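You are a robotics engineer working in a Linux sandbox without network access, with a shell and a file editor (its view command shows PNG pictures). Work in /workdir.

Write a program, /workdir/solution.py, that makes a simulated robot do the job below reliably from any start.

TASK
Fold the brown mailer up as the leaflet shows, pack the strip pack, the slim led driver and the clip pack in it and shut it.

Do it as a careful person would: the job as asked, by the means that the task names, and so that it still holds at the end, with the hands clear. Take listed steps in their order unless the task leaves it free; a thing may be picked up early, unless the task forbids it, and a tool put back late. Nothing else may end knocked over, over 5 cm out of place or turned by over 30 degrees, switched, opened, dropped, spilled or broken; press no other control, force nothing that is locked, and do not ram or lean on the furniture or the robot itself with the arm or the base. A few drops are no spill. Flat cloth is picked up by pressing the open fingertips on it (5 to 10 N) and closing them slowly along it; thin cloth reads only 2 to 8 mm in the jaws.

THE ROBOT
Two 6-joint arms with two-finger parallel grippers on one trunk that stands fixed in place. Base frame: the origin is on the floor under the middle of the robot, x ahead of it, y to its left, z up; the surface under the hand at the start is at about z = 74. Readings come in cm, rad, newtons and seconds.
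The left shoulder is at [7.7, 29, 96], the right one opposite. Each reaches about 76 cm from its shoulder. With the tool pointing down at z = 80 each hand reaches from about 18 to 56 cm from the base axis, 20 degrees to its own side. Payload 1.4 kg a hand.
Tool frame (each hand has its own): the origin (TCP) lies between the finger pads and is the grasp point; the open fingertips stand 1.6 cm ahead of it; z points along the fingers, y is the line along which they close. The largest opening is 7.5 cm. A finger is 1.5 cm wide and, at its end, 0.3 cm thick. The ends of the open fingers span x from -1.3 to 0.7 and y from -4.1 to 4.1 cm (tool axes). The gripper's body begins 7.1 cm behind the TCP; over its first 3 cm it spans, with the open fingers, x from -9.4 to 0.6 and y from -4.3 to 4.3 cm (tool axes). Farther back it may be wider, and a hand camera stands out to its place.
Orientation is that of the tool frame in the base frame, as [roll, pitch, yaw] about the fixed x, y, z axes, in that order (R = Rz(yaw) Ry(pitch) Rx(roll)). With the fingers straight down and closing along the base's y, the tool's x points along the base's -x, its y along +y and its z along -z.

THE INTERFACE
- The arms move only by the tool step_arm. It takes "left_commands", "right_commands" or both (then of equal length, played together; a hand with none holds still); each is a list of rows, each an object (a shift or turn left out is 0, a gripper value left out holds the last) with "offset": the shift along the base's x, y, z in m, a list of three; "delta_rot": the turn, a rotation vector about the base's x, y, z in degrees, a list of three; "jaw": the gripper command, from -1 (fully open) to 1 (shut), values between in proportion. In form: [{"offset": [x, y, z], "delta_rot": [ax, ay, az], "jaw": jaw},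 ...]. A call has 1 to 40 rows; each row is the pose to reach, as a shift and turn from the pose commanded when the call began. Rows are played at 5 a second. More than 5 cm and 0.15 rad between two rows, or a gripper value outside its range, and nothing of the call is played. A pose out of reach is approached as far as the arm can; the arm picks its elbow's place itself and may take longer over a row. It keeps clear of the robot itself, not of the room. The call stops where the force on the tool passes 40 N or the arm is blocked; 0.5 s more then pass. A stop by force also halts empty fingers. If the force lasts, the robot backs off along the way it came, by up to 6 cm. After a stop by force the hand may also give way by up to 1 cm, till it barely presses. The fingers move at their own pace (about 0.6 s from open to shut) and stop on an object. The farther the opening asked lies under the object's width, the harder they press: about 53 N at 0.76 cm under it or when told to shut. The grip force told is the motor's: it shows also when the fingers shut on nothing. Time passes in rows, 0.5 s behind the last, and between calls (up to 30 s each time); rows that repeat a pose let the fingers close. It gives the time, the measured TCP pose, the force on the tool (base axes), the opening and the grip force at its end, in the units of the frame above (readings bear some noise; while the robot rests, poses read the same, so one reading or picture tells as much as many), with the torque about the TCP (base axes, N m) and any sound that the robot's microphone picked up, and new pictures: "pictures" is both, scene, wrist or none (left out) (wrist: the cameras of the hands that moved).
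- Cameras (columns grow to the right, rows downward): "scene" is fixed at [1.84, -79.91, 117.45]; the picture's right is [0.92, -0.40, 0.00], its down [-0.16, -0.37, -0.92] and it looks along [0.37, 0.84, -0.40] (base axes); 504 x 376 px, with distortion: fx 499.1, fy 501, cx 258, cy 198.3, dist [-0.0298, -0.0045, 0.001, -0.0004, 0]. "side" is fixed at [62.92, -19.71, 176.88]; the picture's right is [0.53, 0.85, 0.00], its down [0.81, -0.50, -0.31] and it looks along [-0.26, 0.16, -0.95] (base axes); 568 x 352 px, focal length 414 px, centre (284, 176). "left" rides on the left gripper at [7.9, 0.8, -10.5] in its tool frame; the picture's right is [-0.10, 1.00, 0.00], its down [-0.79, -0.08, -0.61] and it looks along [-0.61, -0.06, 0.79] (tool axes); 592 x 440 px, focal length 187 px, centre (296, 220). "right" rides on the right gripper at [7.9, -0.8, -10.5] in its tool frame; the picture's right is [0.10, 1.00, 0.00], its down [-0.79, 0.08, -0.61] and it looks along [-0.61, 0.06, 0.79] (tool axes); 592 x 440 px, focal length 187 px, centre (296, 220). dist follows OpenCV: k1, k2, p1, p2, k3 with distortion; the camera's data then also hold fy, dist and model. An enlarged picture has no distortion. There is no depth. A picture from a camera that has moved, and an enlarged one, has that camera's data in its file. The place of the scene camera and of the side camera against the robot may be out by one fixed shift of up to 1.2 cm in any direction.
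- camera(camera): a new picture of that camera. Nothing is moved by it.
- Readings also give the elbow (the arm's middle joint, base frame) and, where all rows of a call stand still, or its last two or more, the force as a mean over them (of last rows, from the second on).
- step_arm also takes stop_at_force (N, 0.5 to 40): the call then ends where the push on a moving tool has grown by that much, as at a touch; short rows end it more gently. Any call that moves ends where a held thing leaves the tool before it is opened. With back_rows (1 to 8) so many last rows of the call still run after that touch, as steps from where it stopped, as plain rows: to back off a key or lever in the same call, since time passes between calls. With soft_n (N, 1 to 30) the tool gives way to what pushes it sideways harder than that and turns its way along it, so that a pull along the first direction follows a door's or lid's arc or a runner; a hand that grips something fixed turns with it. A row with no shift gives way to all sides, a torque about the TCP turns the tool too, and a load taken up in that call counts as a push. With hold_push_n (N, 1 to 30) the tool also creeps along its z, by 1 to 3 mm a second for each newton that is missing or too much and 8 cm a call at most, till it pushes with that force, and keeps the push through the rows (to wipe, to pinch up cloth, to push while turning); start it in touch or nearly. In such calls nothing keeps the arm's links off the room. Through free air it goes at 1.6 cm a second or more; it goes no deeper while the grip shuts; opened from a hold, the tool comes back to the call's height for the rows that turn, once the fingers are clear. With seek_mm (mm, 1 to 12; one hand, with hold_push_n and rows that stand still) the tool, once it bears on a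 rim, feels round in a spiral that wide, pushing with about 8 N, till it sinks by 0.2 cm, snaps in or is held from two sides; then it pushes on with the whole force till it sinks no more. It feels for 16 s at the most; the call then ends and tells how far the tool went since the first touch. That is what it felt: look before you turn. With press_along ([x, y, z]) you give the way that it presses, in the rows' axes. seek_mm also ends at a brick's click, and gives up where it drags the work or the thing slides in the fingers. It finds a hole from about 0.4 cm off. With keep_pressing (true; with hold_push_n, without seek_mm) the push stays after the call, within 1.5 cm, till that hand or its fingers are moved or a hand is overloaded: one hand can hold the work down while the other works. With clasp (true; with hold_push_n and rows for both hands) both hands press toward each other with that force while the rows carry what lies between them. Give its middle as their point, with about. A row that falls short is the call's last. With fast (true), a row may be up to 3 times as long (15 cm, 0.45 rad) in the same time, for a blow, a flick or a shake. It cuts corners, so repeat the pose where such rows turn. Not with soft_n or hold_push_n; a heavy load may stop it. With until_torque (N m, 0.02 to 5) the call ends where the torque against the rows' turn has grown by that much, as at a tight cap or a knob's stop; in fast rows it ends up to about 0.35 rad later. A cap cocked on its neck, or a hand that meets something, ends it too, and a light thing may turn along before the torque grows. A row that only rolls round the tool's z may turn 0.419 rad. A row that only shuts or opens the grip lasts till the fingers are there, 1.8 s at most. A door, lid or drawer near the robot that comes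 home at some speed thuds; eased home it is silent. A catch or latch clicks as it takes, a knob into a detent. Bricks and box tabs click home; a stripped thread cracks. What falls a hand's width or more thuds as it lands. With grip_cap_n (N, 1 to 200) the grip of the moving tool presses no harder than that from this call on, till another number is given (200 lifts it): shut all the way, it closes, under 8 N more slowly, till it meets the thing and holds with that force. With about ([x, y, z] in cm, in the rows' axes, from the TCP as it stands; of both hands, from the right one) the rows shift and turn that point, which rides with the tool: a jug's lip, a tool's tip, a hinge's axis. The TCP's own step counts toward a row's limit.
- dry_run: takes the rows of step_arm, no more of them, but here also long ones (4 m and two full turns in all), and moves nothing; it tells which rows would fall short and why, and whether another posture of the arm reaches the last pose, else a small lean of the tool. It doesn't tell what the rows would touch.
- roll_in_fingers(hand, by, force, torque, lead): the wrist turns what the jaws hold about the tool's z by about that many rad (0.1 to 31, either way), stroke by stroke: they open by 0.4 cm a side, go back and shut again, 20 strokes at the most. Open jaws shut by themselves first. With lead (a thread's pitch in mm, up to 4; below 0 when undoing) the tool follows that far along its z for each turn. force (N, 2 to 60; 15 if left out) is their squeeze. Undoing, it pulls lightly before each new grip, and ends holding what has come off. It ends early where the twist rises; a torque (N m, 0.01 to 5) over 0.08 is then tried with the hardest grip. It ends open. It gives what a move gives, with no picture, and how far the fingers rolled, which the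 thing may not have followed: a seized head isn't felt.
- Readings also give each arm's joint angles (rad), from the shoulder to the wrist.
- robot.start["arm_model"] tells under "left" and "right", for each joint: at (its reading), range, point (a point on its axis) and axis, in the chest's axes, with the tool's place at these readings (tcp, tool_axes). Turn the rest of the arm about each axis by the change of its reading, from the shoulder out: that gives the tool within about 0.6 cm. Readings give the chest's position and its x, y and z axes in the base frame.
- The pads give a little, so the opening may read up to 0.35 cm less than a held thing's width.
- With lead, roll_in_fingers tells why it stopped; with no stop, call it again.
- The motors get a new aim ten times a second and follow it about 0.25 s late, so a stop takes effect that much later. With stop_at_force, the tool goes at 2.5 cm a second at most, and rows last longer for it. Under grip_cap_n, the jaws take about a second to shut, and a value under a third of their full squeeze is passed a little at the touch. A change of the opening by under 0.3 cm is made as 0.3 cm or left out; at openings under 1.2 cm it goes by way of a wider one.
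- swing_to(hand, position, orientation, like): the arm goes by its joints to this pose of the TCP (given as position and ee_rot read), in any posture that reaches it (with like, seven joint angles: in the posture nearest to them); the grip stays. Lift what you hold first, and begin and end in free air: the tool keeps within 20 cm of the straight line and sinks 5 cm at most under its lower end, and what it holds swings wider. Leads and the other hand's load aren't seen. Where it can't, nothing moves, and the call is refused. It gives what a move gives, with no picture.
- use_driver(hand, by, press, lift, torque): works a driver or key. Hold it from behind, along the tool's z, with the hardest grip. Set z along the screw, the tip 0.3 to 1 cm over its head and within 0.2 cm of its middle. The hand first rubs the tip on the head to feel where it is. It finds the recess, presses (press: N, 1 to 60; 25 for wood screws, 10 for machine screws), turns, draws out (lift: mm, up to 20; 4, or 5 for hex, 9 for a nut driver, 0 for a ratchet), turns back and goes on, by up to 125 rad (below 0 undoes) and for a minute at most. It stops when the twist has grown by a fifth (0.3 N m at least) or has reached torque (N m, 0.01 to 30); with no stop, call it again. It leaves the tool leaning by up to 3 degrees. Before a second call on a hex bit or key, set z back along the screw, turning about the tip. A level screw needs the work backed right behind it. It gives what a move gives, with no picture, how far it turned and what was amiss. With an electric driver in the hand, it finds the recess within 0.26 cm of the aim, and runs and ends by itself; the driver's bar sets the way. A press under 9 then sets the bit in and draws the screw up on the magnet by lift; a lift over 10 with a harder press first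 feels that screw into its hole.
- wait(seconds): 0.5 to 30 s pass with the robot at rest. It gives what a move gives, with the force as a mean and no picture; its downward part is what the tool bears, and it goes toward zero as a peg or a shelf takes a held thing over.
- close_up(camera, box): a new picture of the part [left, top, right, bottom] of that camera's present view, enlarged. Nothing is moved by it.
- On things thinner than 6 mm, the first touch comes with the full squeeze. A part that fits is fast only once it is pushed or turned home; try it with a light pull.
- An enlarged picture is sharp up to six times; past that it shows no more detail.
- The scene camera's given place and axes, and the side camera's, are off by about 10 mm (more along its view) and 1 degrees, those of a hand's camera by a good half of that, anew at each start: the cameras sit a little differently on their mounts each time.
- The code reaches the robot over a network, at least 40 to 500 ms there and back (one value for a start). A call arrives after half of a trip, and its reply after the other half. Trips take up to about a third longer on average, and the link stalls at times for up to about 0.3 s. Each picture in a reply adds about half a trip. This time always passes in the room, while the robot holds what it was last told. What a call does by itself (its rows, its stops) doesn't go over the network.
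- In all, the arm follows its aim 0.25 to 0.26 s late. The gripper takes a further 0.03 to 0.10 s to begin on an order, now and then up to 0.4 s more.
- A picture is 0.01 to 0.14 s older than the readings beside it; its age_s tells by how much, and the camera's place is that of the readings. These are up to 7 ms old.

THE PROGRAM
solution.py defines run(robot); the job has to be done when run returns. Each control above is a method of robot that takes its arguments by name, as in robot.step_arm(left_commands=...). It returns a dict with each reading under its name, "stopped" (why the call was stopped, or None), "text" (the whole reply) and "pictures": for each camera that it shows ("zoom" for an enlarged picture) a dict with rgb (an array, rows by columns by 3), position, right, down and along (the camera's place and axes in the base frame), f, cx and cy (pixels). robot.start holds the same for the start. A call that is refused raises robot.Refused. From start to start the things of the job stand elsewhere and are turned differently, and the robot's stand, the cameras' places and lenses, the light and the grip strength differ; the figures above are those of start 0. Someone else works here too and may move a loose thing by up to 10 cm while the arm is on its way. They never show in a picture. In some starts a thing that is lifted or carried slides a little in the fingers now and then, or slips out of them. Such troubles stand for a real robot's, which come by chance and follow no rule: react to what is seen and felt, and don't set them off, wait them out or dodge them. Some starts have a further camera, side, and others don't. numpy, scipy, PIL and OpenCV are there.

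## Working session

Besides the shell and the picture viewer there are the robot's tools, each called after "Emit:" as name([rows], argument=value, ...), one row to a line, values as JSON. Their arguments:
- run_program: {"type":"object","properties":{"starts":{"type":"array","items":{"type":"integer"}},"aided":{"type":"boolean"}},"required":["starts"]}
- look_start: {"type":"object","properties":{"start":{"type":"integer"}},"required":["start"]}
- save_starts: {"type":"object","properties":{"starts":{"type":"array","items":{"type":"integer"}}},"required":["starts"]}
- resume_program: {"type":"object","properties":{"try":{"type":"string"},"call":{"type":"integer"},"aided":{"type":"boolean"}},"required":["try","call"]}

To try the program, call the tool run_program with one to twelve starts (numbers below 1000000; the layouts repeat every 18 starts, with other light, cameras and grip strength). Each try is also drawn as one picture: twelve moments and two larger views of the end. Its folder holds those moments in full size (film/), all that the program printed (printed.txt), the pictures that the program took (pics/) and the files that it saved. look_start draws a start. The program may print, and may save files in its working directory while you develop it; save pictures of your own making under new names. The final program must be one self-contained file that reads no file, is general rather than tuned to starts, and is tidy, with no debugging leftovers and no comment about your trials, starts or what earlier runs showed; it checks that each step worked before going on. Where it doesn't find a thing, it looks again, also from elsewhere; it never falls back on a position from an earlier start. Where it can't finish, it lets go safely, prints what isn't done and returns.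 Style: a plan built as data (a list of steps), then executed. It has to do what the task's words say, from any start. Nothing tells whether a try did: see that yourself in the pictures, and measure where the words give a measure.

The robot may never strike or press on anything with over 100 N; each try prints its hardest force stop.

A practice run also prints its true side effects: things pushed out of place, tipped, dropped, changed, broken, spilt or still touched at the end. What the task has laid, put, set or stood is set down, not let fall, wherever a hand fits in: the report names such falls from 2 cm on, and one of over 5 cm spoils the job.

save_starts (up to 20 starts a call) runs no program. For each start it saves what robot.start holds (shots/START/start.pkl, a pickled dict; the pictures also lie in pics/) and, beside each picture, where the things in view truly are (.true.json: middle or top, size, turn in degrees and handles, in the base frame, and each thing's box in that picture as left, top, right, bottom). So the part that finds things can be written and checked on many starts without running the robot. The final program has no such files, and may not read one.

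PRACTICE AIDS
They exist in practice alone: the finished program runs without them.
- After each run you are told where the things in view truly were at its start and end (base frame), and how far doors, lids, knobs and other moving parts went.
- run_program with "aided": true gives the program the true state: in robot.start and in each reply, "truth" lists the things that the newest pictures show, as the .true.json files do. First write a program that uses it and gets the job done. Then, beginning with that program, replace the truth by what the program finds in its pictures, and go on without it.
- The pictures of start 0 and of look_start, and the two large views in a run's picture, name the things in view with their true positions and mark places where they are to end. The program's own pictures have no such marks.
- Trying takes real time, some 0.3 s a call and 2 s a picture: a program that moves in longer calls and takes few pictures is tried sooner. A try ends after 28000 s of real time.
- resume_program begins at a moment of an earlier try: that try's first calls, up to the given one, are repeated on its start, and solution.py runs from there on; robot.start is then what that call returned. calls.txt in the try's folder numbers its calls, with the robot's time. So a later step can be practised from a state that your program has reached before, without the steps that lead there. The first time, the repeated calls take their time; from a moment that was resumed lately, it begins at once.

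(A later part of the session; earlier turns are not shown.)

Emit:
run_program(starts=[24,27,13,15,17,21,22,25], aided=true)

```text
start 24: the program ran to its end; ended at 709 s after 402 calls; force stops 0; side effects: none; picture: runs/084_start24/film.png
truly, at the start (base frame, cm): brown mailer middle [30.6, -8.9, 74.1], turned -106.0 degrees; strip pack middle [37.5, -42.5, 74.8], turned -47.0 degrees; brown mailer inside top [31.0, -9.0, 74.3], turned -106.0 degrees; slim led driver middle [20.6, 14.5, 74.9], turned -75.0 degrees; clip pack middle [43.7, 28.5, 74.8], turned -21.0 degrees; brown mailer right back ear middle [35.9, -23.1, 74.1], turned to 0.0 degrees (shut 90.0, open 0.0); brown mailer right outer wall middle [26.9, -21.6, 74.1], turned to -0.0 degrees (shut 90.0, open 0.0); brown mailer right wall top middle [25.8, -25.1, 74.1], turned to 0.0 degrees (shut 90.0, open 0.0); brown mailer right inner wall middle [24.8, -28.6, 74.1], turned to 0.0 degrees (shut 90.0, open 0.0); brown mailer right lid wing middle [45.1, -24.9, 74.1], turned to 0.0 degrees (shut 90.0, open 0.0); brown mailer back wall middle [39.5, -11.5, 74.1], turned to -0.0 degrees (shut 90.0, open 0.0); brown mailer left front ear middle [25.3, 5.3, 74.1], turned to -0.0 degrees (shut 90.0, open 0.0); brown mailer right front ear middle [18.5, -17.9, 74.1], turned to -0.0 degrees (shut 90.0, open 0.0); brown mailer left outer wall middle [34.4, 3.7, 74.1], turned to -0.0 degrees (shut 90.0, open 0.0); brown mailer left wall top middle [35.4, 7.3, 74.1], turned to 0.0 degrees (shut 90.0, open 0.0); brown mailer left inner wall middle [36.5, 10.8, 74.1], turned to 0.0 degrees (shut 90.0, open 0.0)
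truly, at the end (base frame, cm): brown mailer middle [40.6, 0.3, 74.1], turned -86.0 degrees; strip pack middle [37.8, 0.2, 75.1], turned 91.0 degrees; brown mailer inside top [41.0, 0.3, 74.3], turned -86.0 degrees; slim led driver middle [43.1, 2.5, 75.2], turned -84.0 degrees; clip pack middle [43.3, -4.1, 75.1], turned 4.0 degrees; brown mailer left wall top middle [40.0, 9.8, 80.8], turned to 92.7 degrees (shut 90.0, open 0.0); brown mailer right wall top middle [41.3, -9.2, 80.9], turned to 86.8 degrees (shut 90.0, open 0.0); brown mailer left front ear middle [36.7, 9.6, 77.4], turned to 89.5 degrees (shut 90.0, open 0.0); brown mailer left outer wall middle [40.0, 10.1, 77.5], turned to 89.6 degrees (shut 90.0, open 0.0); brown mailer left lid wing middle [40.1, 8.5, 78.4], turned to 99.9 degrees (shut 90.0, open 0.0); brown mailer right front ear middle [38.0, -9.4, 77.4], turned to 89.5 degrees (shut 90.0, open 0.0); brown mailer left inner wall middle [40.0, 9.4, 77.5], turned to 86.7 degrees (shut 90.0, open 0.0); brown mailer right outer wall middle [41.3, -9.5, 77.5], turned to 89.6 degrees (shut 90.0, open 0.0); brown mailer right lid wing middle [41.2, -7.8, 78.4], turned to 103.2 degrees (shut 90.0, open 0.0); brown mailer right inner wall middle [41.3, -8.8, 77.6], turned to 92.6 degrees (shut 90.0, open 0.0); brown mailer left back ear middle [43.2, 10.0, 77.3], turned to 89.5 degrees (shut 90.0, open 0.0)
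truly, parts that move: brown mailer right back ear turns from 90 (shut) to 0 (open) degrees: 0 at the start, -78.9 to 155.6 on the way, 89.5 at the end; brown mailer right outer wall turns from 90 (shut) to 0 (open) degrees: -0 at the start, -0.1 to 90.4 on the way, 89.6 at the end; brown mailer right wall top turns from 90 (shut) to 0 (open) degrees: 0 at the start, 0 to 98.8 on the way, 86.8 at the end; brown mailer right inner wall turns from 90 (shut) to 0 (open) degrees: 0 at the start, 0 to 104.6 on the way, 92.6 at the end; brown mailer right lid wing turns from 90 (shut) to 0 (open) degrees: 0 at the start, 0 to 172 on the way, 103.2 at the end; brown mailer back wall turns from 90 (shut) to 0 (open) degrees: -0 at the start, -0 to 161.1 on the way, 91.1 at the end; brown mailer left front ear turns from 90 (shut) to 0 (open) degrees: -0 at the start, -0 to 172 on the way, 89.5 at the end; brown mailer right front ear turns from 90 (shut) to 0 (open) degrees: -0 at the start, -0 to 172 on the way, 89.5 at the end

start 27: the program ran to its end; ended at 188 s after 124 calls; force stops 0; side effects: mailer back is still touched; picture: runs/084_start27/film.png
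truly, at the start (base frame, cm): brown mailer middle [33.1, -17.4, 74.1], turned -88.0 degrees; strip pack middle [28.7, -48.2, 74.8], turned 161.0 degrees; brown mailer inside top [33.5, -17.3, 74.3], turned -88.0 degrees; slim led driver middle [23.8, 23.4, 74.9], turned 109.0 degrees; clip pack middle [44.1, 6.8, 74.8], turned 36.0 degrees; brown mailer left wall top middle [32.6, -0.5, 74.1], turned to 0.0 degrees (shut 90.0, open 0.0); brown mailer left inner wall middle [32.5, 3.2, 74.1], turned to 0.0 degrees (shut 90.0, open 0.0); brown mailer left front ear middle [23.7, -5.5, 74.1], turned to -0.0 degrees (shut 90.0, open 0.0); brown mailer left outer wall middle [32.7, -4.2, 74.1], turned to -0.0 degrees (shut 90.0, open 0.0); brown mailer right wall top middle [33.7, -34.2, 74.1], turned to 0.0 degrees (shut 90.0, open 0.0); brown mailer left back ear middle [41.9, -5.0, 74.1], turned to 0.0 degrees (shut 90.0, open 0.0); brown mailer right inner wall middle [33.8, -37.9, 74.1], turned to 0.0 degrees (shut 90.0, open 0.0); brown mailer right outer wall middle [33.6, -30.5, 74.1], turned to -0.0 degrees (shut 90.0, open 0.0); brown mailer right front ear middle [24.4, -29.8, 74.1], turned to -0.0 degrees (shut 90.0, open 0.0); brown mailer front wall middle [23.9, -17.6, 74.1], turned to 0.0 degrees (shut 90.0, open 0.0); brown mailer right back ear middle [42.6, -29.2, 74.1], turned to 0.0 degrees (shut 90.0, open 0.0)
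truly, at the end (base frame, cm): brown mailer middle [33.3, -17.4, 74.2], turned -88.0 degrees; strip pack middle [28.7, -48.2, 74.8], turned 161.0 degrees; brown mailer inside top [33.7, -17.4, 74.3], turned -88.0 degrees; slim led driver middle [38.0, 35.2, 74.9], turned 177.0 degrees; clip pack middle [40.2, 44.1, 74.8], turned 179.0 degrees; brown mailer left back ear middle [42.0, -5.0, 74.2], turned to 0.0 degrees (shut 90.0, open 0.0); brown mailer back wall middle [42.5, -17.1, 74.1], turned to 0.0 degrees (shut 90.0, open 0.0); brown mailer right back ear middle [42.8, -29.2, 74.2], turned to 0.1 degrees (shut 90.0, open 0.0); brown mailer left lid wing middle [51.3, -5.6, 74.2], turned to 0.0 degrees (shut 90.0, open 0.0); brown mailer left outer wall middle [32.8, -4.2, 74.2], turned to 0.0 degrees (shut 90.0, open 0.0); brown mailer lid middle [51.6, -16.8, 74.1], turned to 0.0 degrees (shut 90.0, open 0.0); brown mailer left wall top middle [32.7, -0.5, 74.2], turned to -0.0 degrees (shut 90.0, open 0.0); brown mailer right outer wall middle [33.7, -30.6, 74.2], turned to 0.1 degrees (shut 90.0, open 0.0); brown mailer right lid wing middle [52.0, -28.0, 74.2], turned to 0.1 degrees (shut 90.0, open 0.0); brown mailer left inner wall middle [32.6, 3.1, 74.2], turned to -0.0 degrees (shut 90.0, open 0.0); brown mailer right wall top middle [33.8, -34.3, 74.2], turned to -0.0 degrees (shut 90.0, open 0.0)
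truly, parts that move: brown mailer left wall top turns from 90 (shut) to 0 (open) degrees: 0 at the start, 0 to 0 on the way, -0 at the end; brown mailer left inner wall turns from 90 (shut) to 0 (open) degrees: 0 at the start, 0 to 0 on the way, -0 at the end; brown mailer left front ear turns from 90 (shut) to 0 (open) degrees: -0 at the start, -0 to -0 on the way, -0 at the end; brown mailer left outer wall turns from 90 (shut) to 0 (open) degrees: -0 at the start, -0 to -0 on the way, 0 at the end; brown mailer right wall top turns from 90 (shut) to 0 (open) degrees: 0 at the start, 0 to 0 on the way, -0 at the end; brown mailer left back ear turns from 90 (shut) to 0 (open) degrees: 0 at the start, 0 to 0 on the way, 0 at the end; brown mailer right inner wall turns from 90 (shut) to 0 (open) degrees: 0 at the start, 0 to 0 on the way, 0 at the end; brown mailer right outer wall turns from 90 (shut) to 0 (open) degrees: -0 at the start, -0 to 0.1 on the way, 0.1 at the end
STOPPED raise the back wall Trouble('a place is out of reach')

start 13: the program ran to its end; ended at 588 s after 352 calls; force stops 0; side effects: none; picture: runs/084_start13/film.png
truly, at the start (base frame, cm): brown mailer middle [31.2, 5.3, 74.1], turned -84.0 degrees; strip pack middle [30.7, -30.0, 74.8], turned -147.0 degrees; brown mailer inside top [31.6, 5.4, 74.3], turned -84.0 degrees; slim led driver middle [39.2, 48.0, 74.9], turned 138.0 degrees; clip pack middle [46.9, 36.3, 74.8], turned 102.0 degrees; brown mailer right front ear middle [23.4, -7.7, 74.1], turned to -0.0 degrees (shut 90.0, open 0.0); brown mailer right outer wall middle [32.6, -7.8, 74.1], turned to -0.0 degrees (shut 90.0, open 0.0); brown mailer front wall middle [22.1, 4.4, 74.1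], turned to 0.0 degrees (shut 90.0, open 0.0); brown mailer right wall top middle [33.0, -11.5, 74.1], turned to 0.0 degrees (shut 90.0, open 0.0); brown mailer right inner wall middle [33.4, -15.1, 74.1], turned to 0.0 degrees (shut 90.0, open 0.0); brown mailer right back ear middle [41.6, -5.8, 74.1], turned to 0.0 degrees (shut 90.0, open 0.0); brown mailer back wall middle [40.5, 6.3, 74.1], turned to -0.0 degrees (shut 90.0, open 0.0); brown mailer left front ear middle [20.9, 16.5, 74.1], turned to -0.0 degrees (shut 90.0, open 0.0); brown mailer left outer wall middle [29.9, 18.5, 74.1], turned to -0.0 degrees (shut 90.0, open 0.0); brown mailer right lid wing middle [50.7, -3.9, 74.1], turned to 0.0 degrees (shut 90.0, open 0.0); blue plug middle [26.3, 75.8, 74.7], turned -90.0 degrees
truly, at the end (base frame, cm): brown mailer middle [40.6, -0.9, 74.1], turned -91.0 degrees; strip pack middle [38.2, -0.6, 75.1], turned -94.0 degrees; slim led driver middle [43.7, 2.2, 75.2], turned 90.0 degrees; clip pack middle [42.5, -4.5, 75.1], turned 0.0 degrees; brown mailer left wall top middle [40.8, 8.6, 80.8], turned to 92.8 degrees (shut 90.0, open 0.0); brown mailer right wall top middle [40.5, -10.4, 80.8], turned to 92.4 degrees (shut 90.0, open 0.0); brown mailer left front ear middle [37.5, 8.7, 77.4], turned to 89.5 degrees (shut 90.0, open 0.0); brown mailer right front ear middle [37.2, -10.3, 77.4], turned to 89.5 degrees (shut 90.0, open 0.0); brown mailer left outer wall middle [40.8, 9.0, 77.5], turned to 89.6 degrees (shut 90.0, open 0.0); brown mailer right outer wall middle [40.5, -10.7, 77.5], turned to 89.6 degrees (shut 90.0, open 0.0); brown mailer left lid wing middle [40.8, 7.4, 78.2], turned to 99.1 degrees (shut 90.0, open 0.0); brown mailer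 left inner wall middle [40.8, 8.3, 77.5], turned to 86.5 degrees (shut 90.0, open 0.0); brown mailer right lid wing middle [40.6, -9.0, 78.2], turned to 102.9 degrees (shut 90.0, open 0.0); brown mailer right inner wall middle [40.5, -10.0, 77.5], turned to 87.0 degrees (shut 90.0, open 0.0); brown mailer left back ear middle [44.0, 8.6, 77.3], turned to 89.5 degrees (shut 90.0, open 0.0); brown mailer lid middle [40.7, -0.9, 80.6], turned to 91.2 degrees (shut 90.0, open 0.0)
truly, parts that move: brown mailer right front ear turns from 90 (shut) to 0 (open) degrees: -0 at the start, -0 to 172 on the way, 89.5 at the end; brown mailer right outer wall turns from 90 (shut) to 0 (open) degrees: -0 at the start, -0.1 to 90.4 on the way, 89.6 at the end; brown mailer front wall turns from 90 (shut) to 0 (open) degrees: 0 at the start, 0 to 91.7 on the way, 89.2 at the end; brown mailer right wall top turns from 90 (shut) to 0 (open) degrees: 0 at the start, 0 to 99.2 on the way, 92.4 at the end; brown mailer right inner wall turns from 90 (shut) to 0 (open) degrees: 0 at the start, 0 to 104.5 on the way, 87 at the end; brown mailer right back ear turns from 90 (shut) to 0 (open) degrees: 0 at the start, -79.2 to 172 on the way, 89.5 at the end; brown mailer back wall turns from 90 (shut) to 0 (open) degrees: -0 at the start, -0 to 161.8 on the way, 91.1 at the end; brown mailer left front ear turns from 90 (shut) to 0 (open) degrees: -0 at the start, -0 to 172 on the way, 89.5 at the end

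start 15: the program ran to its end; ended at 365 s after 217 calls; force stops 0; side effects: mailer left front ear is still touched; mailer left back ear is still touched; mailer right side is still touched; mailer right inner is still touched; picture: runs/084_start15/film.png
truly, at the start (base frame, cm): brown mailer middle [32.9, -2.9, 74.1], turned -103.0 degrees; strip pack middle [31.5, -38.4, 74.8], turned 74.0 degrees; brown mailer inside top [33.3, -3.0, 74.3], turned -103.0 degrees; slim led driver middle [28.6, 34.2, 74.9], turned 127.0 degrees; clip pack middle [53.6, 17.9, 74.8], turned 3.0 degrees; brown mailer right outer wall middle [29.9, -15.7, 74.1], turned to -0.0 degrees (shut 90.0, open 0.0); brown mailer left front ear middle [26.9, 11.0, 74.1], turned to -0.0 degrees (shut 90.0, open 0.0); brown mailer left outer wall middle [36.0, 10.0, 74.1], turned to -0.0 degrees (shut 90.0, open 0.0); brown mailer right wall top middle [29.0, -19.3, 74.1], turned to 0.0 degrees (shut 90.0, open 0.0); brown mailer left wall top middle [36.8, 13.5, 74.1], turned to 0.0 degrees (shut 90.0, open 0.0); brown mailer right back ear middle [39.0, -16.8, 74.1], turned to 0.0 degrees (shut 90.0, open 0.0); brown mailer right inner wall middle [28.2, -22.8, 74.1], turned to 0.0 degrees (shut 90.0, open 0.0); brown mailer left inner wall middle [37.7, 17.1, 74.1], turned to 0.0 degrees (shut 90.0, open 0.0); brown mailer right front ear middle [21.2, -12.6, 74.1], turned to -0.0 degrees (shut 90.0, open 0.0); brown mailer front wall middle [24.0, -0.7, 74.1], turned to 0.0 degrees (shut 90.0, open 0.0); brown mailer back wall middle [41.9, -5.0, 74.1], turned to -0.0 degrees (shut 90.0, open 0.0)
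truly, at the end (base frame, cm): brown mailer middle [40.7, 2.0, 74.1], turned -89.0 degrees; strip pack middle [41.1, -42.7, 74.8], turned -179.0 degrees; brown mailer inside top [41.1, 2.0, 74.3], turned -89.0 degrees; slim led driver middle [40.0, 35.8, 74.9], turned -179.0 degrees; clip pack middle [39.6, 44.1, 74.8], turned 1.0 degrees; brown mailer right front ear middle [37.5, -7.6, 77.4], turned to 89.5 degrees (shut 90.0, open 0.0); brown mailer right inner wall middle [40.8, -6.4, 77.7], turned to 76.0 degrees (shut 90.0, open 0.0); brown mailer right outer wall middle [40.8, -7.9, 77.5], turned to 89.1 degrees (shut 90.0, open 0.0); brown mailer left front ear middle [37.2, 11.3, 77.4], turned to 92.6 degrees (shut 90.0, open 0.0); brown mailer left back ear middle [43.9, 11.4, 77.4], turned to 92.7 degrees (shut 90.0, open 0.0); brown mailer right wall top middle [40.8, -7.6, 80.9], turned to 89.1 degrees (shut 90.0, open 0.0); brown mailer left outer wall middle [40.5, 15.2, 74.2], turned to 0.1 degrees (shut 90.0, open 0.0); brown mailer right back ear middle [44.2, -7.5, 77.4], turned to 89.5 degrees (shut 90.0, open 0.0); brown mailer left wall top middle [40.4, 18.9, 74.2], turned to -0.0 degrees (shut 90.0, open 0.0); brown mailer front wall middle [34.7, 1.9, 77.5], turned to 88.5 degrees (shut 90.0, open 0.0); brown mailer back wall middle [46.7, 2.1, 77.5], turned to 88.2 degrees (shut 90.0, open 0.0)
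truly, parts that move: brown mailer right outer wall turns from 90 (shut) to 0 (open) degrees: -0 at the start, -0.1 to 90.4 on the way, 89.1 at the end; brown mailer left front ear turns from 90 (shut) to 0 (open) degrees: -0 at the start, -0 to 172 on the way, 92.6 at the end; brown mailer left outer wall turns from 90 (shut) to 0 (open) degrees: -0 at the start, -0 to 1.1 on the way, 0.1 at the end; brown mailer right wall top turns from 90 (shut) to 0 (open) degrees: 0 at the start, 0 to 99.6 on the way, 89.1 at the end; brown mailer left wall top turns from 90 (shut) to 0 (open) degrees: 0 at the start, 0 to 0 on the way, -0 at the end; brown mailer right back ear turns from 90 (shut) to 0 (open) degrees: 0 at the start, -78.8 to 172 on the way, 89.5 at the end; brown mailer right inner wall turns from 90 (shut) to 0 (open) degrees: 0 at the start, 0 to 76 on the way, 76 at the end; brown mailer left inner wall turns from 90 (shut) to 0 (open) degrees: 0 at the start, 0 to 0 on the way, -0 at the end
STOPPED lock the right side Trouble('the right inner wall did not roll down')

start 17: the program ran to its end; ended at 579 s after 351 calls; force stops 0; side effects: none; picture: runs/084_start17/film.png
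truly, at the start (base frame, cm): brown mailer middle [34.4, 8.9, 74.1], turned -122.0 degrees; strip pack middle [42.6, -25.0, 74.8], turned -41.0 degrees; brown mailer inside top [34.7, 8.7, 74.3], turned -122.0 degrees; slim led driver middle [37.8, 47.9, 74.9], turned 158.0 degrees; clip pack middle [35.7, 34.1, 74.8], turned -96.0 degrees; brown mailer right outer wall middle [27.4, -2.3, 74.1], turned to -0.0 degrees (shut 90.0, open 0.0); brown mailer right wall top middle [25.5, -5.5, 74.1], turned to 0.0 degrees (shut 90.0, open 0.0); brown mailer right inner wall middle [23.6, -8.6, 74.1], turned to 0.0 degrees (shut 90.0, open 0.0); brown mailer right front ear middle [20.2, 3.4, 74.1], turned to -0.0 degrees (shut 90.0, open 0.0); brown mailer right back ear middle [35.8, -6.2, 74.1], turned to 0.0 degrees (shut 90.0, open 0.0); brown mailer front wall middle [26.5, 13.7, 74.1], turned to 0.0 degrees (shut 90.0, open 0.0); brown mailer back wall middle [42.3, 4.1, 74.1], turned to -0.0 degrees (shut 90.0, open 0.0); brown mailer left front ear middle [32.9, 24.0, 74.1], turned to -0.0 degrees (shut 90.0, open 0.0); brown mailer right lid wing middle [44.2, -10.2, 74.1], turned to 0.0 degrees (shut 90.0, open 0.0); brown mailer left inner wall middle [45.1, 26.4, 74.1], turned to 0.0 degrees (shut 90.0, open 0.0); brown mailer left wall top middle [43.2, 23.3, 74.1], turned to 0.0 degrees (shut 90.0, open 0.0)
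truly, at the end (base frame, cm): brown mailer middle [39.5, 0.3, 74.1], turned -91.0 degrees; strip pack middle [37.2, 0.3, 75.1], turned 88.0 degrees; slim led driver middle [42.6, 2.5, 75.2], turned 90.0 degrees; clip pack middle [42.0, -4.1, 75.1], turned 180.0 degrees; brown mailer left wall top middle [39.6, 9.9, 80.8], turned to 92.9 degrees (shut 90.0, open 0.0); brown mailer right wall top middle [39.4, -9.2, 80.8], turned to 92.7 degrees (shut 90.0, open 0.0); brown mailer left front ear middle [36.3, 9.9, 77.4], turned to 89.5 degrees (shut 90.0, open 0.0); brown mailer right front ear middle [36.1, -9.1, 77.4], turned to 89.5 degrees (shut 90.0, open 0.0); brown mailer left outer wall middle [39.6, 10.2, 77.5], turned to 89.6 degrees (shut 90.0, open 0.0); brown mailer right outer wall middle [39.4, -9.5, 77.5], turned to 89.6 degrees (shut 90.0, open 0.0); brown mailer left lid wing middle [39.7, 8.6, 78.2], turned to 99.1 degrees (shut 90.0, open 0.0); brown mailer left inner wall middle [39.6, 9.5, 77.5], turned to 86.4 degrees (shut 90.0, open 0.0); brown mailer right lid wing middle [39.5, -7.8, 78.2], turned to 103.0 degrees (shut 90.0, open 0.0); brown mailer right inner wall middle [39.4, -8.8, 77.5], turned to 86.7 degrees (shut 90.0, open 0.0); brown mailer left back ear middle [42.8, 9.8, 77.3], turned to 89.5 degrees (shut 90.0, open 0.0); brown mailer right back ear middle [42.6, -9.2, 77.3], turned to 89.5 degrees (shut 90.0, open 0.0)
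truly, parts that move: brown mailer right outer wall turns from 90 (shut) to 0 (open) degrees: -0 at the start, -0 to 90.4 on the way, 89.6 at the end; brown mailer right wall top turns from 90 (shut) to 0 (open) degrees: 0 at the start, 0 to 99.6 on the way, 92.7 at the end; brown mailer right inner wall turns from 90 (shut) to 0 (open) degrees: 0 at the start, 0 to 109.7 on the way, 86.7 at the end; brown mailer right front ear turns from 90 (shut) to 0 (open) degrees: -0 at the start, -0 to 172 on the way, 89.5 at the end; brown mailer right back ear turns from 90 (shut) to 0 (open) degrees: 0 at the start, -79.4 to 172 on the way, 89.5 at the end; brown mailer front wall turns from 90 (shut) to 0 (open) degrees: 0 at the start, 0 to 90.8 on the way, 89.2 at the end; brown mailer back wall turns from 90 (shut) to 0 (open) degrees: -0 at the start, -0 to 161.4 on the way, 91.1 at the end; brown mailer left front ear turns from 90 (shut) to 0 (open) degrees: -0 at the start, -0 to 172 on the way, 89.5 at the end

start 21: the program ran to its end; ended at 712 s after 410 calls; force stops 0; side effects: none; picture: runs/084_start21/film.png
truly, at the start (base frame, cm): brown mailer middle [26.8, -10.4, 74.1], turned -112.0 degrees; strip pack middle [27.2, -47.9, 74.8], turned 175.0 degrees; brown mailer inside top [27.2, -10.5, 74.3], turned -112.0 degrees; slim led driver middle [25.6, 18.3, 74.9], turned 8.0 degrees; clip pack middle [52.5, -0.6, 74.8], turned -145.0 degrees; brown mailer left outer wall middle [31.8, 1.8, 74.1], turned to -0.0 degrees (shut 90.0, open 0.0); brown mailer left front ear middle [22.9, 4.3, 74.1], turned to -0.0 degrees (shut 90.0, open 0.0); brown mailer left wall top middle [33.2, 5.2, 74.1], turned to 0.0 degrees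 (shut 90.0, open 0.0); brown mailer left inner wall middle [34.6, 8.6, 74.1], turned to 0.0 degrees (shut 90.0, open 0.0); brown mailer left back ear middle [39.8, -2.6, 74.1], turned to 0.0 degrees (shut 90.0, open 0.0); brown mailer front wall middle [18.3, -6.9, 74.1], turned to 0.0 degrees (shut 90.0, open 0.0); brown mailer right back ear middle [30.6, -25.1, 74.1], turned to 0.0 degrees (shut 90.0, open 0.0); brown mailer right outer wall middle [21.8, -22.6, 74.1], turned to -0.0 degrees (shut 90.0, open 0.0); brown mailer right wall top middle [20.4, -26.0, 74.1], turned to 0.0 degrees (shut 90.0, open 0.0); brown mailer right inner wall middle [19.0, -29.4, 74.1], turned to 0.0 degrees (shut 90.0, open 0.0); brown mailer right lid wing middle [39.6, -27.7, 74.1], turned to 0.0 degrees (shut 90.0, open 0.0)
truly, at the end (base frame, cm): brown mailer middle [40.7, -0.1, 74.1], turned -89.0 degrees; strip pack middle [37.7, 0.2, 75.1], turned -95.0 degrees; brown mailer inside top [41.1, -0.1, 74.3], turned -89.0 degrees; slim led driver middle [43.7, 2.3, 75.2], turned -90.0 degrees; clip pack middle [42.7, -4.4, 75.1], turned -179.0 degrees; brown mailer left lid wing middle [40.3, 8.2, 82.4], turned to 99.7 degrees (shut 90.0, open 0.0); brown mailer left wall top middle [40.6, 9.4, 80.8], turned to 93.2 degrees (shut 90.0, open 0.0); brown mailer right lid wing middle [40.5, -8.3, 82.4], turned to 103.0 degrees (shut 90.0, open 0.0); brown mailer tuck flap middle [34.4, -0.2, 87.4], turned to 44.6 degrees (shut 90.0, open 0.0); brown mailer right wall top middle [40.8, -9.6, 80.9], turned to 89.0 degrees (shut 90.0, open 0.0); brown mailer left front ear middle [37.4, 9.4, 77.3], turned to 89.5 degrees (shut 90.0, open 0.0); brown mailer left outer wall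 middle [40.6, 9.7, 77.5], turned to 89.6 degrees (shut 90.0, open 0.0); brown mailer left inner wall middle [40.6, 9.0, 77.5], turned to 86.2 degrees (shut 90.0, open 0.0); brown mailer lid middle [41.9, -0.1, 84.3], turned to 51.9 degrees (shut 90.0, open 0.0); brown mailer right outer wall middle [40.8, -10.0, 77.5], turned to 89.6 degrees (shut 90.0, open 0.0); brown mailer left back ear middle [43.8, 9.4, 77.3], turned to 89.5 degrees (shut 90.0, open 0.0)
truly, parts that move: brown mailer left outer wall turns from 90 (shut) to 0 (open) degrees: -0 at the start, -0 to 90.4 on the way, 89.6 at the end; brown mailer left front ear turns from 90 (shut) to 0 (open) degrees: -0 at the start, -0 to 172 on the way, 89.5 at the end; brown mailer left wall top turns from 90 (shut) to 0 (open) degrees: 0 at the start, 0 to 99.6 on the way, 93.2 at the end; brown mailer left inner wall turns from 90 (shut) to 0 (open) degrees: 0 at the start, 0 to 100.1 on the way, 86.2 at the end; brown mailer left back ear turns from 90 (shut) to 0 (open) degrees: 0 at the start, -78.6 to 172 on the way, 89.5 at the end; brown mailer front wall turns from 90 (shut) to 0 (open) degrees: 0 at the start, 0 to 92.3 on the way, 90.9 at the end; brown mailer right back ear turns from 90 (shut) to 0 (open) degrees: 0 at the start, -78.9 to 163.5 on the way, 89.5 at the end; brown mailer right outer wall turns from 90 (shut) to 0 (open) degrees: -0 at the start, -0.1 to 90.4 on the way, 89.6 at the end
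STOPPED shut the lid Trouble('the lid did not stay shut')

start 22: the program ran to its end; ended at 794 s after 398 calls; force stops 0; side effects: none; picture: runs/084_start22/film.png
truly, at the start (base frame, cm): brown mailer middle [27.7, 2.2, 74.1], turned -91.0 degrees; strip pack middle [37.5, -27.1, 74.8], turned -171.0 degrees; brown mailer inside top [28.1, 2.2, 74.3], turned -91.0 degrees; slim led driver middle [44.5, 20.0, 74.9], turned 38.0 degrees; clip pack middle [22.7, 30.9, 74.8], turned 17.0 degrees; brown mailer right back ear middle [36.5, -10.2, 74.1], turned to 0.0 degrees (shut 90.0, open 0.0); brown mailer right outer wall middle [27.4, -11.0, 74.1], turned to -0.0 degrees (shut 90.0, open 0.0); brown mailer right wall top middle [27.3, -14.7, 74.1], turned to 0.0 degrees (shut 90.0, open 0.0); brown mailer right inner wall middle [27.2, -18.3, 74.1], turned to 0.0 degrees (shut 90.0, open 0.0); brown mailer back wall middle [37.0, 1.9, 74.1], turned to -0.0 degrees (shut 90.0, open 0.0); brown mailer right front ear middle [18.3, -9.7, 74.1], turned to -0.0 degrees (shut 90.0, open 0.0); brown mailer right lid wing middle [45.8, -9.5, 74.1], turned to 0.0 degrees (shut 90.0, open 0.0); brown mailer left wall top middle [28.1, 19.0, 74.1], turned to 0.0 degrees (shut 90.0, open 0.0); brown mailer left outer wall middle [28.1, 15.4, 74.1], turned to -0.0 degrees (shut 90.0, open 0.0); brown mailer left inner wall middle [28.2, 22.7, 74.1], turned to 0.0 degrees (shut 90.0, open 0.0); brown mailer front wall middle [18.5, 2.4, 74.1], turned to 0.0 degrees (shut 90.0, open 0.0)
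truly, at the end (base frame, cm): brown mailer middle [39.9, -0.4, 74.1], turned -93.0 degrees; strip pack middle [37.0, -0.4, 75.1], turned -98.0 degrees; slim led driver middle [42.8, 1.8, 75.2], turned -94.0 degrees; clip pack middle [41.8, -4.8, 75.1], turned -3.0 degrees; brown mailer left wall top middle [40.4, 9.1, 80.8], turned to 92.8 degrees (shut 90.0, open 0.0); brown mailer right wall top middle [39.4, -9.9, 80.8], turned to 92.5 degrees (shut 90.0, open 0.0); brown mailer left front ear middle [37.1, 9.3, 77.4], turned to 89.5 degrees (shut 90.0, open 0.0); brown mailer left outer wall middle [40.4, 9.4, 77.5], turned to 89.6 degrees (shut 90.0, open 0.0); brown mailer right front ear middle [36.1, -9.7, 77.4], turned to 89.5 degrees (shut 90.0, open 0.0); brown mailer left lid wing middle [40.4, 7.8, 78.2], turned to 100.7 degrees (shut 90.0, open 0.0); brown mailer left inner wall middle [40.4, 8.7, 77.5], turned to 86.6 degrees (shut 90.0, open 0.0); brown mailer right outer wall middle [39.4, -10.2, 77.5], turned to 89.6 degrees (shut 90.0, open 0.0); brown mailer right lid wing middle [39.6, -8.5, 78.2], turned to 103.1 degrees (shut 90.0, open 0.0); brown mailer right inner wall middle [39.5, -9.5, 77.5], turned to 86.9 degrees (shut 90.0, open 0.0); brown mailer left back ear middle [43.6, 8.9, 77.3], turned to 89.5 degrees (shut 90.0, open 0.0); brown mailer right back ear middle [42.6, -10.1, 77.3], turned to 89.5 degrees (shut 90.0, open 0.0)
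truly, parts that move: brown mailer right back ear turns from 90 (shut) to 0 (open) degrees: 0 at the start, -77.7 to 168.2 on the way, 89.5 at the end; brown mailer right outer wall turns from 90 (shut) to 0 (open) degrees: -0 at the start, -0 to 90.4 on the way, 89.6 at the end; brown mailer right wall top turns from 90 (shut) to 0 (open) degrees: 0 at the start, 0 to 99.5 on the way, 92.5 at the end; brown mailer right inner wall turns from 90 (shut) to 0 (open) degrees: 0 at the start, 0 to 99.8 on the way, 86.9 at the end; brown mailer back wall turns from 90 (shut) to 0 (open) degrees: -0 at the start, -0.3 to 161.5 on the way, 91.1 at the end; brown mailer right front ear turns from 90 (shut) to 0 (open) degrees: -0 at the start, -0 to 172 on the way, 89.5 at the end; brown mailer right lid wing turns from 90 (shut) to 0 (open) degrees: 0 at the start, 0 to 172 on the way, 103.1 at the end; brown mailer left wall top turns from 90 (shut) to 0 (open) degrees: 0 at the start, 0 to 98.9 on the way, 92.8 at the end

start 25: the program ran to its end; ended at 643 s after 390 calls; force stops 0; side effects: none; picture: runs/084_start25/film.png
truly, at the start (base frame, cm): brown mailer middle [30.9, 9.4, 74.1], turned -126.0 degrees; strip pack middle [27.1, -32.0, 74.8], turned 3.0 degrees; brown mailer inside top [31.2, 9.2, 74.3], turned -126.0 degrees; slim led driver middle [29.3, 38.0, 74.9], turned 173.0 degrees; clip pack middle [48.8, 40.5, 74.8], turned 0.0 degrees; brown mailer right outer wall middle [23.1, -1.3, 74.1], turned to -0.0 degrees (shut 90.0, open 0.0); brown mailer right back ear middle [31.2, -5.7, 74.1], turned to 0.0 degrees (shut 90.0, open 0.0); brown mailer right wall top middle [21.0, -4.3, 74.1], turned to 0.0 degrees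 (shut 90.0, open 0.0); brown mailer right inner wall middle [18.9, -7.2, 74.1], turned to 0.0 degrees (shut 90.0, open 0.0); brown mailer back wall middle [38.4, 4.0, 74.1], turned to -0.0 degrees (shut 90.0, open 0.0); brown mailer right front ear middle [16.4, 4.9, 74.1], turned to -0.0 degrees (shut 90.0, open 0.0); brown mailer right lid wing middle [39.2, -10.4, 74.1], turned to 0.0 degrees (shut 90.0, open 0.0); brown mailer front wall middle [23.4, 14.8, 74.1], turned to 0.0 degrees (shut 90.0, open 0.0); brown mailer lid middle [45.7, -1.3, 74.1], turned to -0.0 degrees (shut 90.0, open 0.0); brown mailer left front ear middle [30.6, 24.6, 74.1], turned to -0.0 degrees (shut 90.0, open 0.0); brown mailer left inner wall middle [42.9, 26.1, 74.1], turned to 0.0 degrees (shut 90.0, open 0.0)
truly, at the end (base frame, cm): brown mailer middle [41.1, 0.0, 74.1], turned -86.0 degrees; strip pack middle [38.5, -0.1, 75.1], turned 89.0 degrees; slim led driver middle [44.0, 3.0, 75.2], turned 94.0 degrees; clip pack middle [43.6, -3.7, 75.1], turned 4.0 degrees; brown mailer right wall top middle [41.7, -9.5, 80.8], turned to 92.4 degrees (shut 90.0, open 0.0); brown mailer left wall top middle [40.5, 9.5, 80.8], turned to 93.2 degrees (shut 90.0, open 0.0); brown mailer right front ear middle [38.4, -9.7, 77.4], turned to 89.5 degrees (shut 90.0, open 0.0); brown mailer left front ear middle [37.2, 9.3, 77.4], turned to 89.5 degrees (shut 90.0, open 0.0); brown mailer right outer wall middle [41.7, -9.8, 77.5], turned to 89.6 degrees (shut 90.0, open 0.0); brown mailer right lid wing middle [41.7, -8.1, 78.2], turned to 103.0 degrees (shut 90.0, open 0.0); brown mailer left outer wall middle [40.5, 9.9, 77.5], turned to 89.6 degrees (shut 90.0, open 0.0); brown mailer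 right inner wall middle [41.7, -9.1, 77.5], turned to 87.0 degrees (shut 90.0, open 0.0); brown mailer left lid wing middle [40.7, 8.3, 78.2], turned to 99.2 degrees (shut 90.0, open 0.0); brown mailer left inner wall middle [40.5, 9.2, 77.5], turned to 86.2 degrees (shut 90.0, open 0.0); brown mailer right back ear middle [44.9, -9.2, 77.3], turned to 89.5 degrees (shut 90.0, open 0.0); brown mailer left back ear middle [43.7, 9.7, 77.3], turned to 89.5 degrees (shut 90.0, open 0.0)
truly, parts that move: brown mailer right outer wall turns from 90 (shut) to 0 (open) degrees: -0 at the start, -0.1 to 90.4 on the way, 89.6 at the end; brown mailer right back ear turns from 90 (shut) to 0 (open) degrees: 0 at the start, -78.5 to 172 on the way, 89.5 at the end; brown mailer right wall top turns from 90 (shut) to 0 (open) degrees: 0 at the start, 0 to 99.6 on the way, 92.4 at the end; brown mailer right inner wall turns from 90 (shut) to 0 (open) degrees: 0 at the start, 0 to 109.7 on the way, 87 at the end; brown mailer back wall turns from 90 (shut) to 0 (open) degrees: -0 at the start, -0.3 to 161 on the way, 91.1 at the end; brown mailer right front ear turns from 90 (shut) to 0 (open) degrees: -0 at the start, -0 to 172 on the way, 89.5 at the end; brown mailer right lid wing turns from 90 (shut) to 0 (open) degrees: 0 at the start, 0 to 172 on the way, 103 at the end; brown mailer front wall turns from 90 (shut) to 0 (open) degrees: 0 at the start, 0 to 93.5 on the way, 89.2 at the end
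```

```bash
cd /workdir; ./S 8 | cut -c1-260 | sed 's/finthi.*| last/last/'
```

```text
## /workdir/runs/084_start13/
finthi@25/8 setstrpacasi@32/24 setslileddriasi@51/1 setclipacasi@52/30 raibacwal@70/58 crebacwal@101/15 raifrowal@107/50 cenmai@131/4 folrigear@138/27 chahan@148/14 follefear@158/26 holbotwal@168/18 locrigsid@180/35 holrigsid@205/7 loclefsid@211/32 letgoofbox@
## /workdir/runs/084_start15/
STOPPED lock the right side Trouble('the right inner wall did not roll down')
last ('202', '340', 'lock the right side')
## /workdir/runs/084_start17/
finthi@25/6 setstrpacasi@30/26 setslileddriasi@49/0 setclipacasi@50/29 raibacwal@68/58 crebacwal@99/15 raifrowal@105/49 cenmai@129/5 folrigear@136/26 chahan@146/14 follefear@156/26 holbotwal@166/17 locrigsid@178/34 holrigsid@203/7 loclefsid@209/32 letgoofbox@2
## /workdir/runs/084_start21/
STOPPED shut the lid Trouble('the lid did not stay shut')
finthi@25/14 setstrpacasi@36/26 setslileddriasi@54/49 setclipacasi@86/31 raibacwal@105/106 crebacwal@160/15 raifrowal@166/51 cenmai@190/5 folrigear@197/27 chahan@207/16 follefear@217/27 holbotwal@227/19 locrigsid@239/37 holrigsid@265/8 loclefsid@271/35 letgoof
## /workdir/runs/084_start22/
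finthi@25/23 setstrpacasi@40/32 setslileddriasi@59/32 setclipacasi@77/36 raibacwal@97/104 crebacwal@147/17 raifrowal@153/50 cenmai@175/9 folrigear@182/29 chahan@192/19 follefear@202/30 holbotwal@212/23 locrigsid@224/45 holrigsid@250/9 loclefsid@256/43 letgoofb
## /workdir/runs/084_start24/
  LOOK raise_back_wall:1107 0.1s err[0.02 -0.05 -0.49] back 78/70 base 1/2 Rbe 40/41 NOTE 
finthi@25/21 setstrpacasi@40/29 setslileddriasi@59/53 setclipacasi@101/28 raibacwal@119/64 crebacwal@150/17 raifrowal@156/44 cenmai@178/7 folrigear@185/28 chahan@195/16 follefear@205/28 holbotwal@215/20 locrigsid@227/39 holrigsid@253/8 loclefsid@259/37 letgoof
## /workdir/runs/084_start25/
   !! #106 step_arm ['left hand out of reach, approached as far as the arm can: row 3 (row 3: joint 4 at its end (1 is at the shoulder); short by 0.4 cm and 0.017 rad)']
finthi@25/12 setstrpacasi@36/25 setslileddriasi@54/24 setclipacasi@72/1 raibacwal@73/85 crebacwal@117/15 raifrowal@123/42 cenmai@145/5 folrigear@152/27 chahan@162/15 follefear@172/27 holbotwal@182/18 locrigsid@194/35 holrigsid@219/7 loclefsid@225/61 letgoofbox
## /workdir/runs/084_start27/
STOPPED raise the back wall Trouble('a place is out of reach')
last ('74', '104', 'raise the back wall')
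```

```bash
cd /workdir && ls && wc -l src/*.py
```

```text
F
L
P
S
TR
build.py
dev
pics
runs
shots
solution.py
src
start0
states
states2
sub.py
tmp
  226 src/a_geometry.py
   54 src/b_mailer.py
  321 src/c_vision.py
  169 src/d_job.py
   68 src/d_setup.py
  153 src/e_poses.py
  360 src/f_fold.py
  281 src/g_pack.py
   97 src/h_shut.py
   51 src/i_plan.py
 1780 total
```

```bash
cd /workdir && grep === runs/084_start27/log.txt; grep === runs/084_start15/log.txt; grep === runs/084_start21/log.txt; cat F; cat S
```

```text
=== call 25, 32 s: find the things
=== call 36, 45 s: set the strip pack aside
=== call 37, 46 s: set the slim led driver aside
=== call 56, 73 s: set the clip pack aside
=== call 74, 104 s: raise the back wall
=== call 25, 32 s: find the things
=== call 38, 47 s: set the strip pack aside
=== call 57, 76 s: set the slim led driver aside
=== call 76, 104 s: set the clip pack aside
=== call 95, 131 s: raise the back wall
=== call 126, 191 s: crease the back wall
=== call 132, 206 s: raise the front wall
=== call 153, 247 s: centre the mailer
=== call 160, 253 s: fold the right ears
=== call 170, 280 s: change hands
=== call 180, 296 s: fold the left ears
=== call 190, 322 s: hold both walls
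=== call 202, 340 s: lock the right side
=== call 25, 33 s: find the things
=== call 36, 47 s: set the strip pack aside
=== call 54, 73 s: set the slim led driver aside
=== call 86, 122 s: set the clip pack aside
=== call 105, 153 s: raise the back wall
=== call 160, 259 s: crease the back wall
=== call 166, 274 s: raise the front wall
=== call 190, 325 s: centre the mailer
=== call 197, 330 s: fold the right ears
=== call 207, 357 s: change hands
=== call 217, 373 s: fold the left ears
=== call 227, 400 s: hold both walls
=== call 239, 419 s: lock the right side
=== call 265, 456 s: hold the right side
=== call 271, 464 s: lock the left side
=== call 297, 499 s: let go of the box
=== call 303, 506 s: pack the strip pack
=== call 327, 548 s: pack the clip pack
=== call 346, 584 s: pack the slim led driver
=== call 365, 617 s: hold the lid
=== call 372, 628 s: fold the tuck flap
=== call 380, 644 s: fold the wings
=== call 396, 679 s: shut the lid
#!/bin/bash
# ./F rundir from to [width]: log between two step titles
grep -v dry_run runs/$1/log.txt | sed 's/lag\[[-0. 1]*\] //g' | awk "/: $2/,/${3:-zzzz}/" | cut -c1-${4:-190}
#!/bin/bash
# short summary of the newest N runs (or of run numbers given after N)
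if [ $# -gt 1 ]; then shift; ds=$(for r in "$@"; do ls -d /workdir/runs/$(printf %03d $r)_*/; done); else ds=$(ls -d /workdir/runs/*/ | tail -${1:-1}); fi
for d in $ds; do echo "## $d"; python3 - "$d" <<'P'
import sys,re
L=open(sys.argv[1]+'log.txt').read().split('\n');steps=[];last=None
for l in L:
    m=re.match(r'=== call (\d+), (\d+) s: (.*)',l)
    if m:
        if last: steps.append('%s@%s/%d'%(''.join(w[:3] for w in last[2].split() if w!='the'),last[0],int(m[2])-int(last[1])))
        last=m.groups()
    elif re.search('STOPPED|CRASH|FIXED|NOTE',l) or '!!' in l and not re.search('click, click|as much as was asked|left the tool|dry_run',l): print(l[:210])
print(' '.join(steps),'| last',last)
P
done
```

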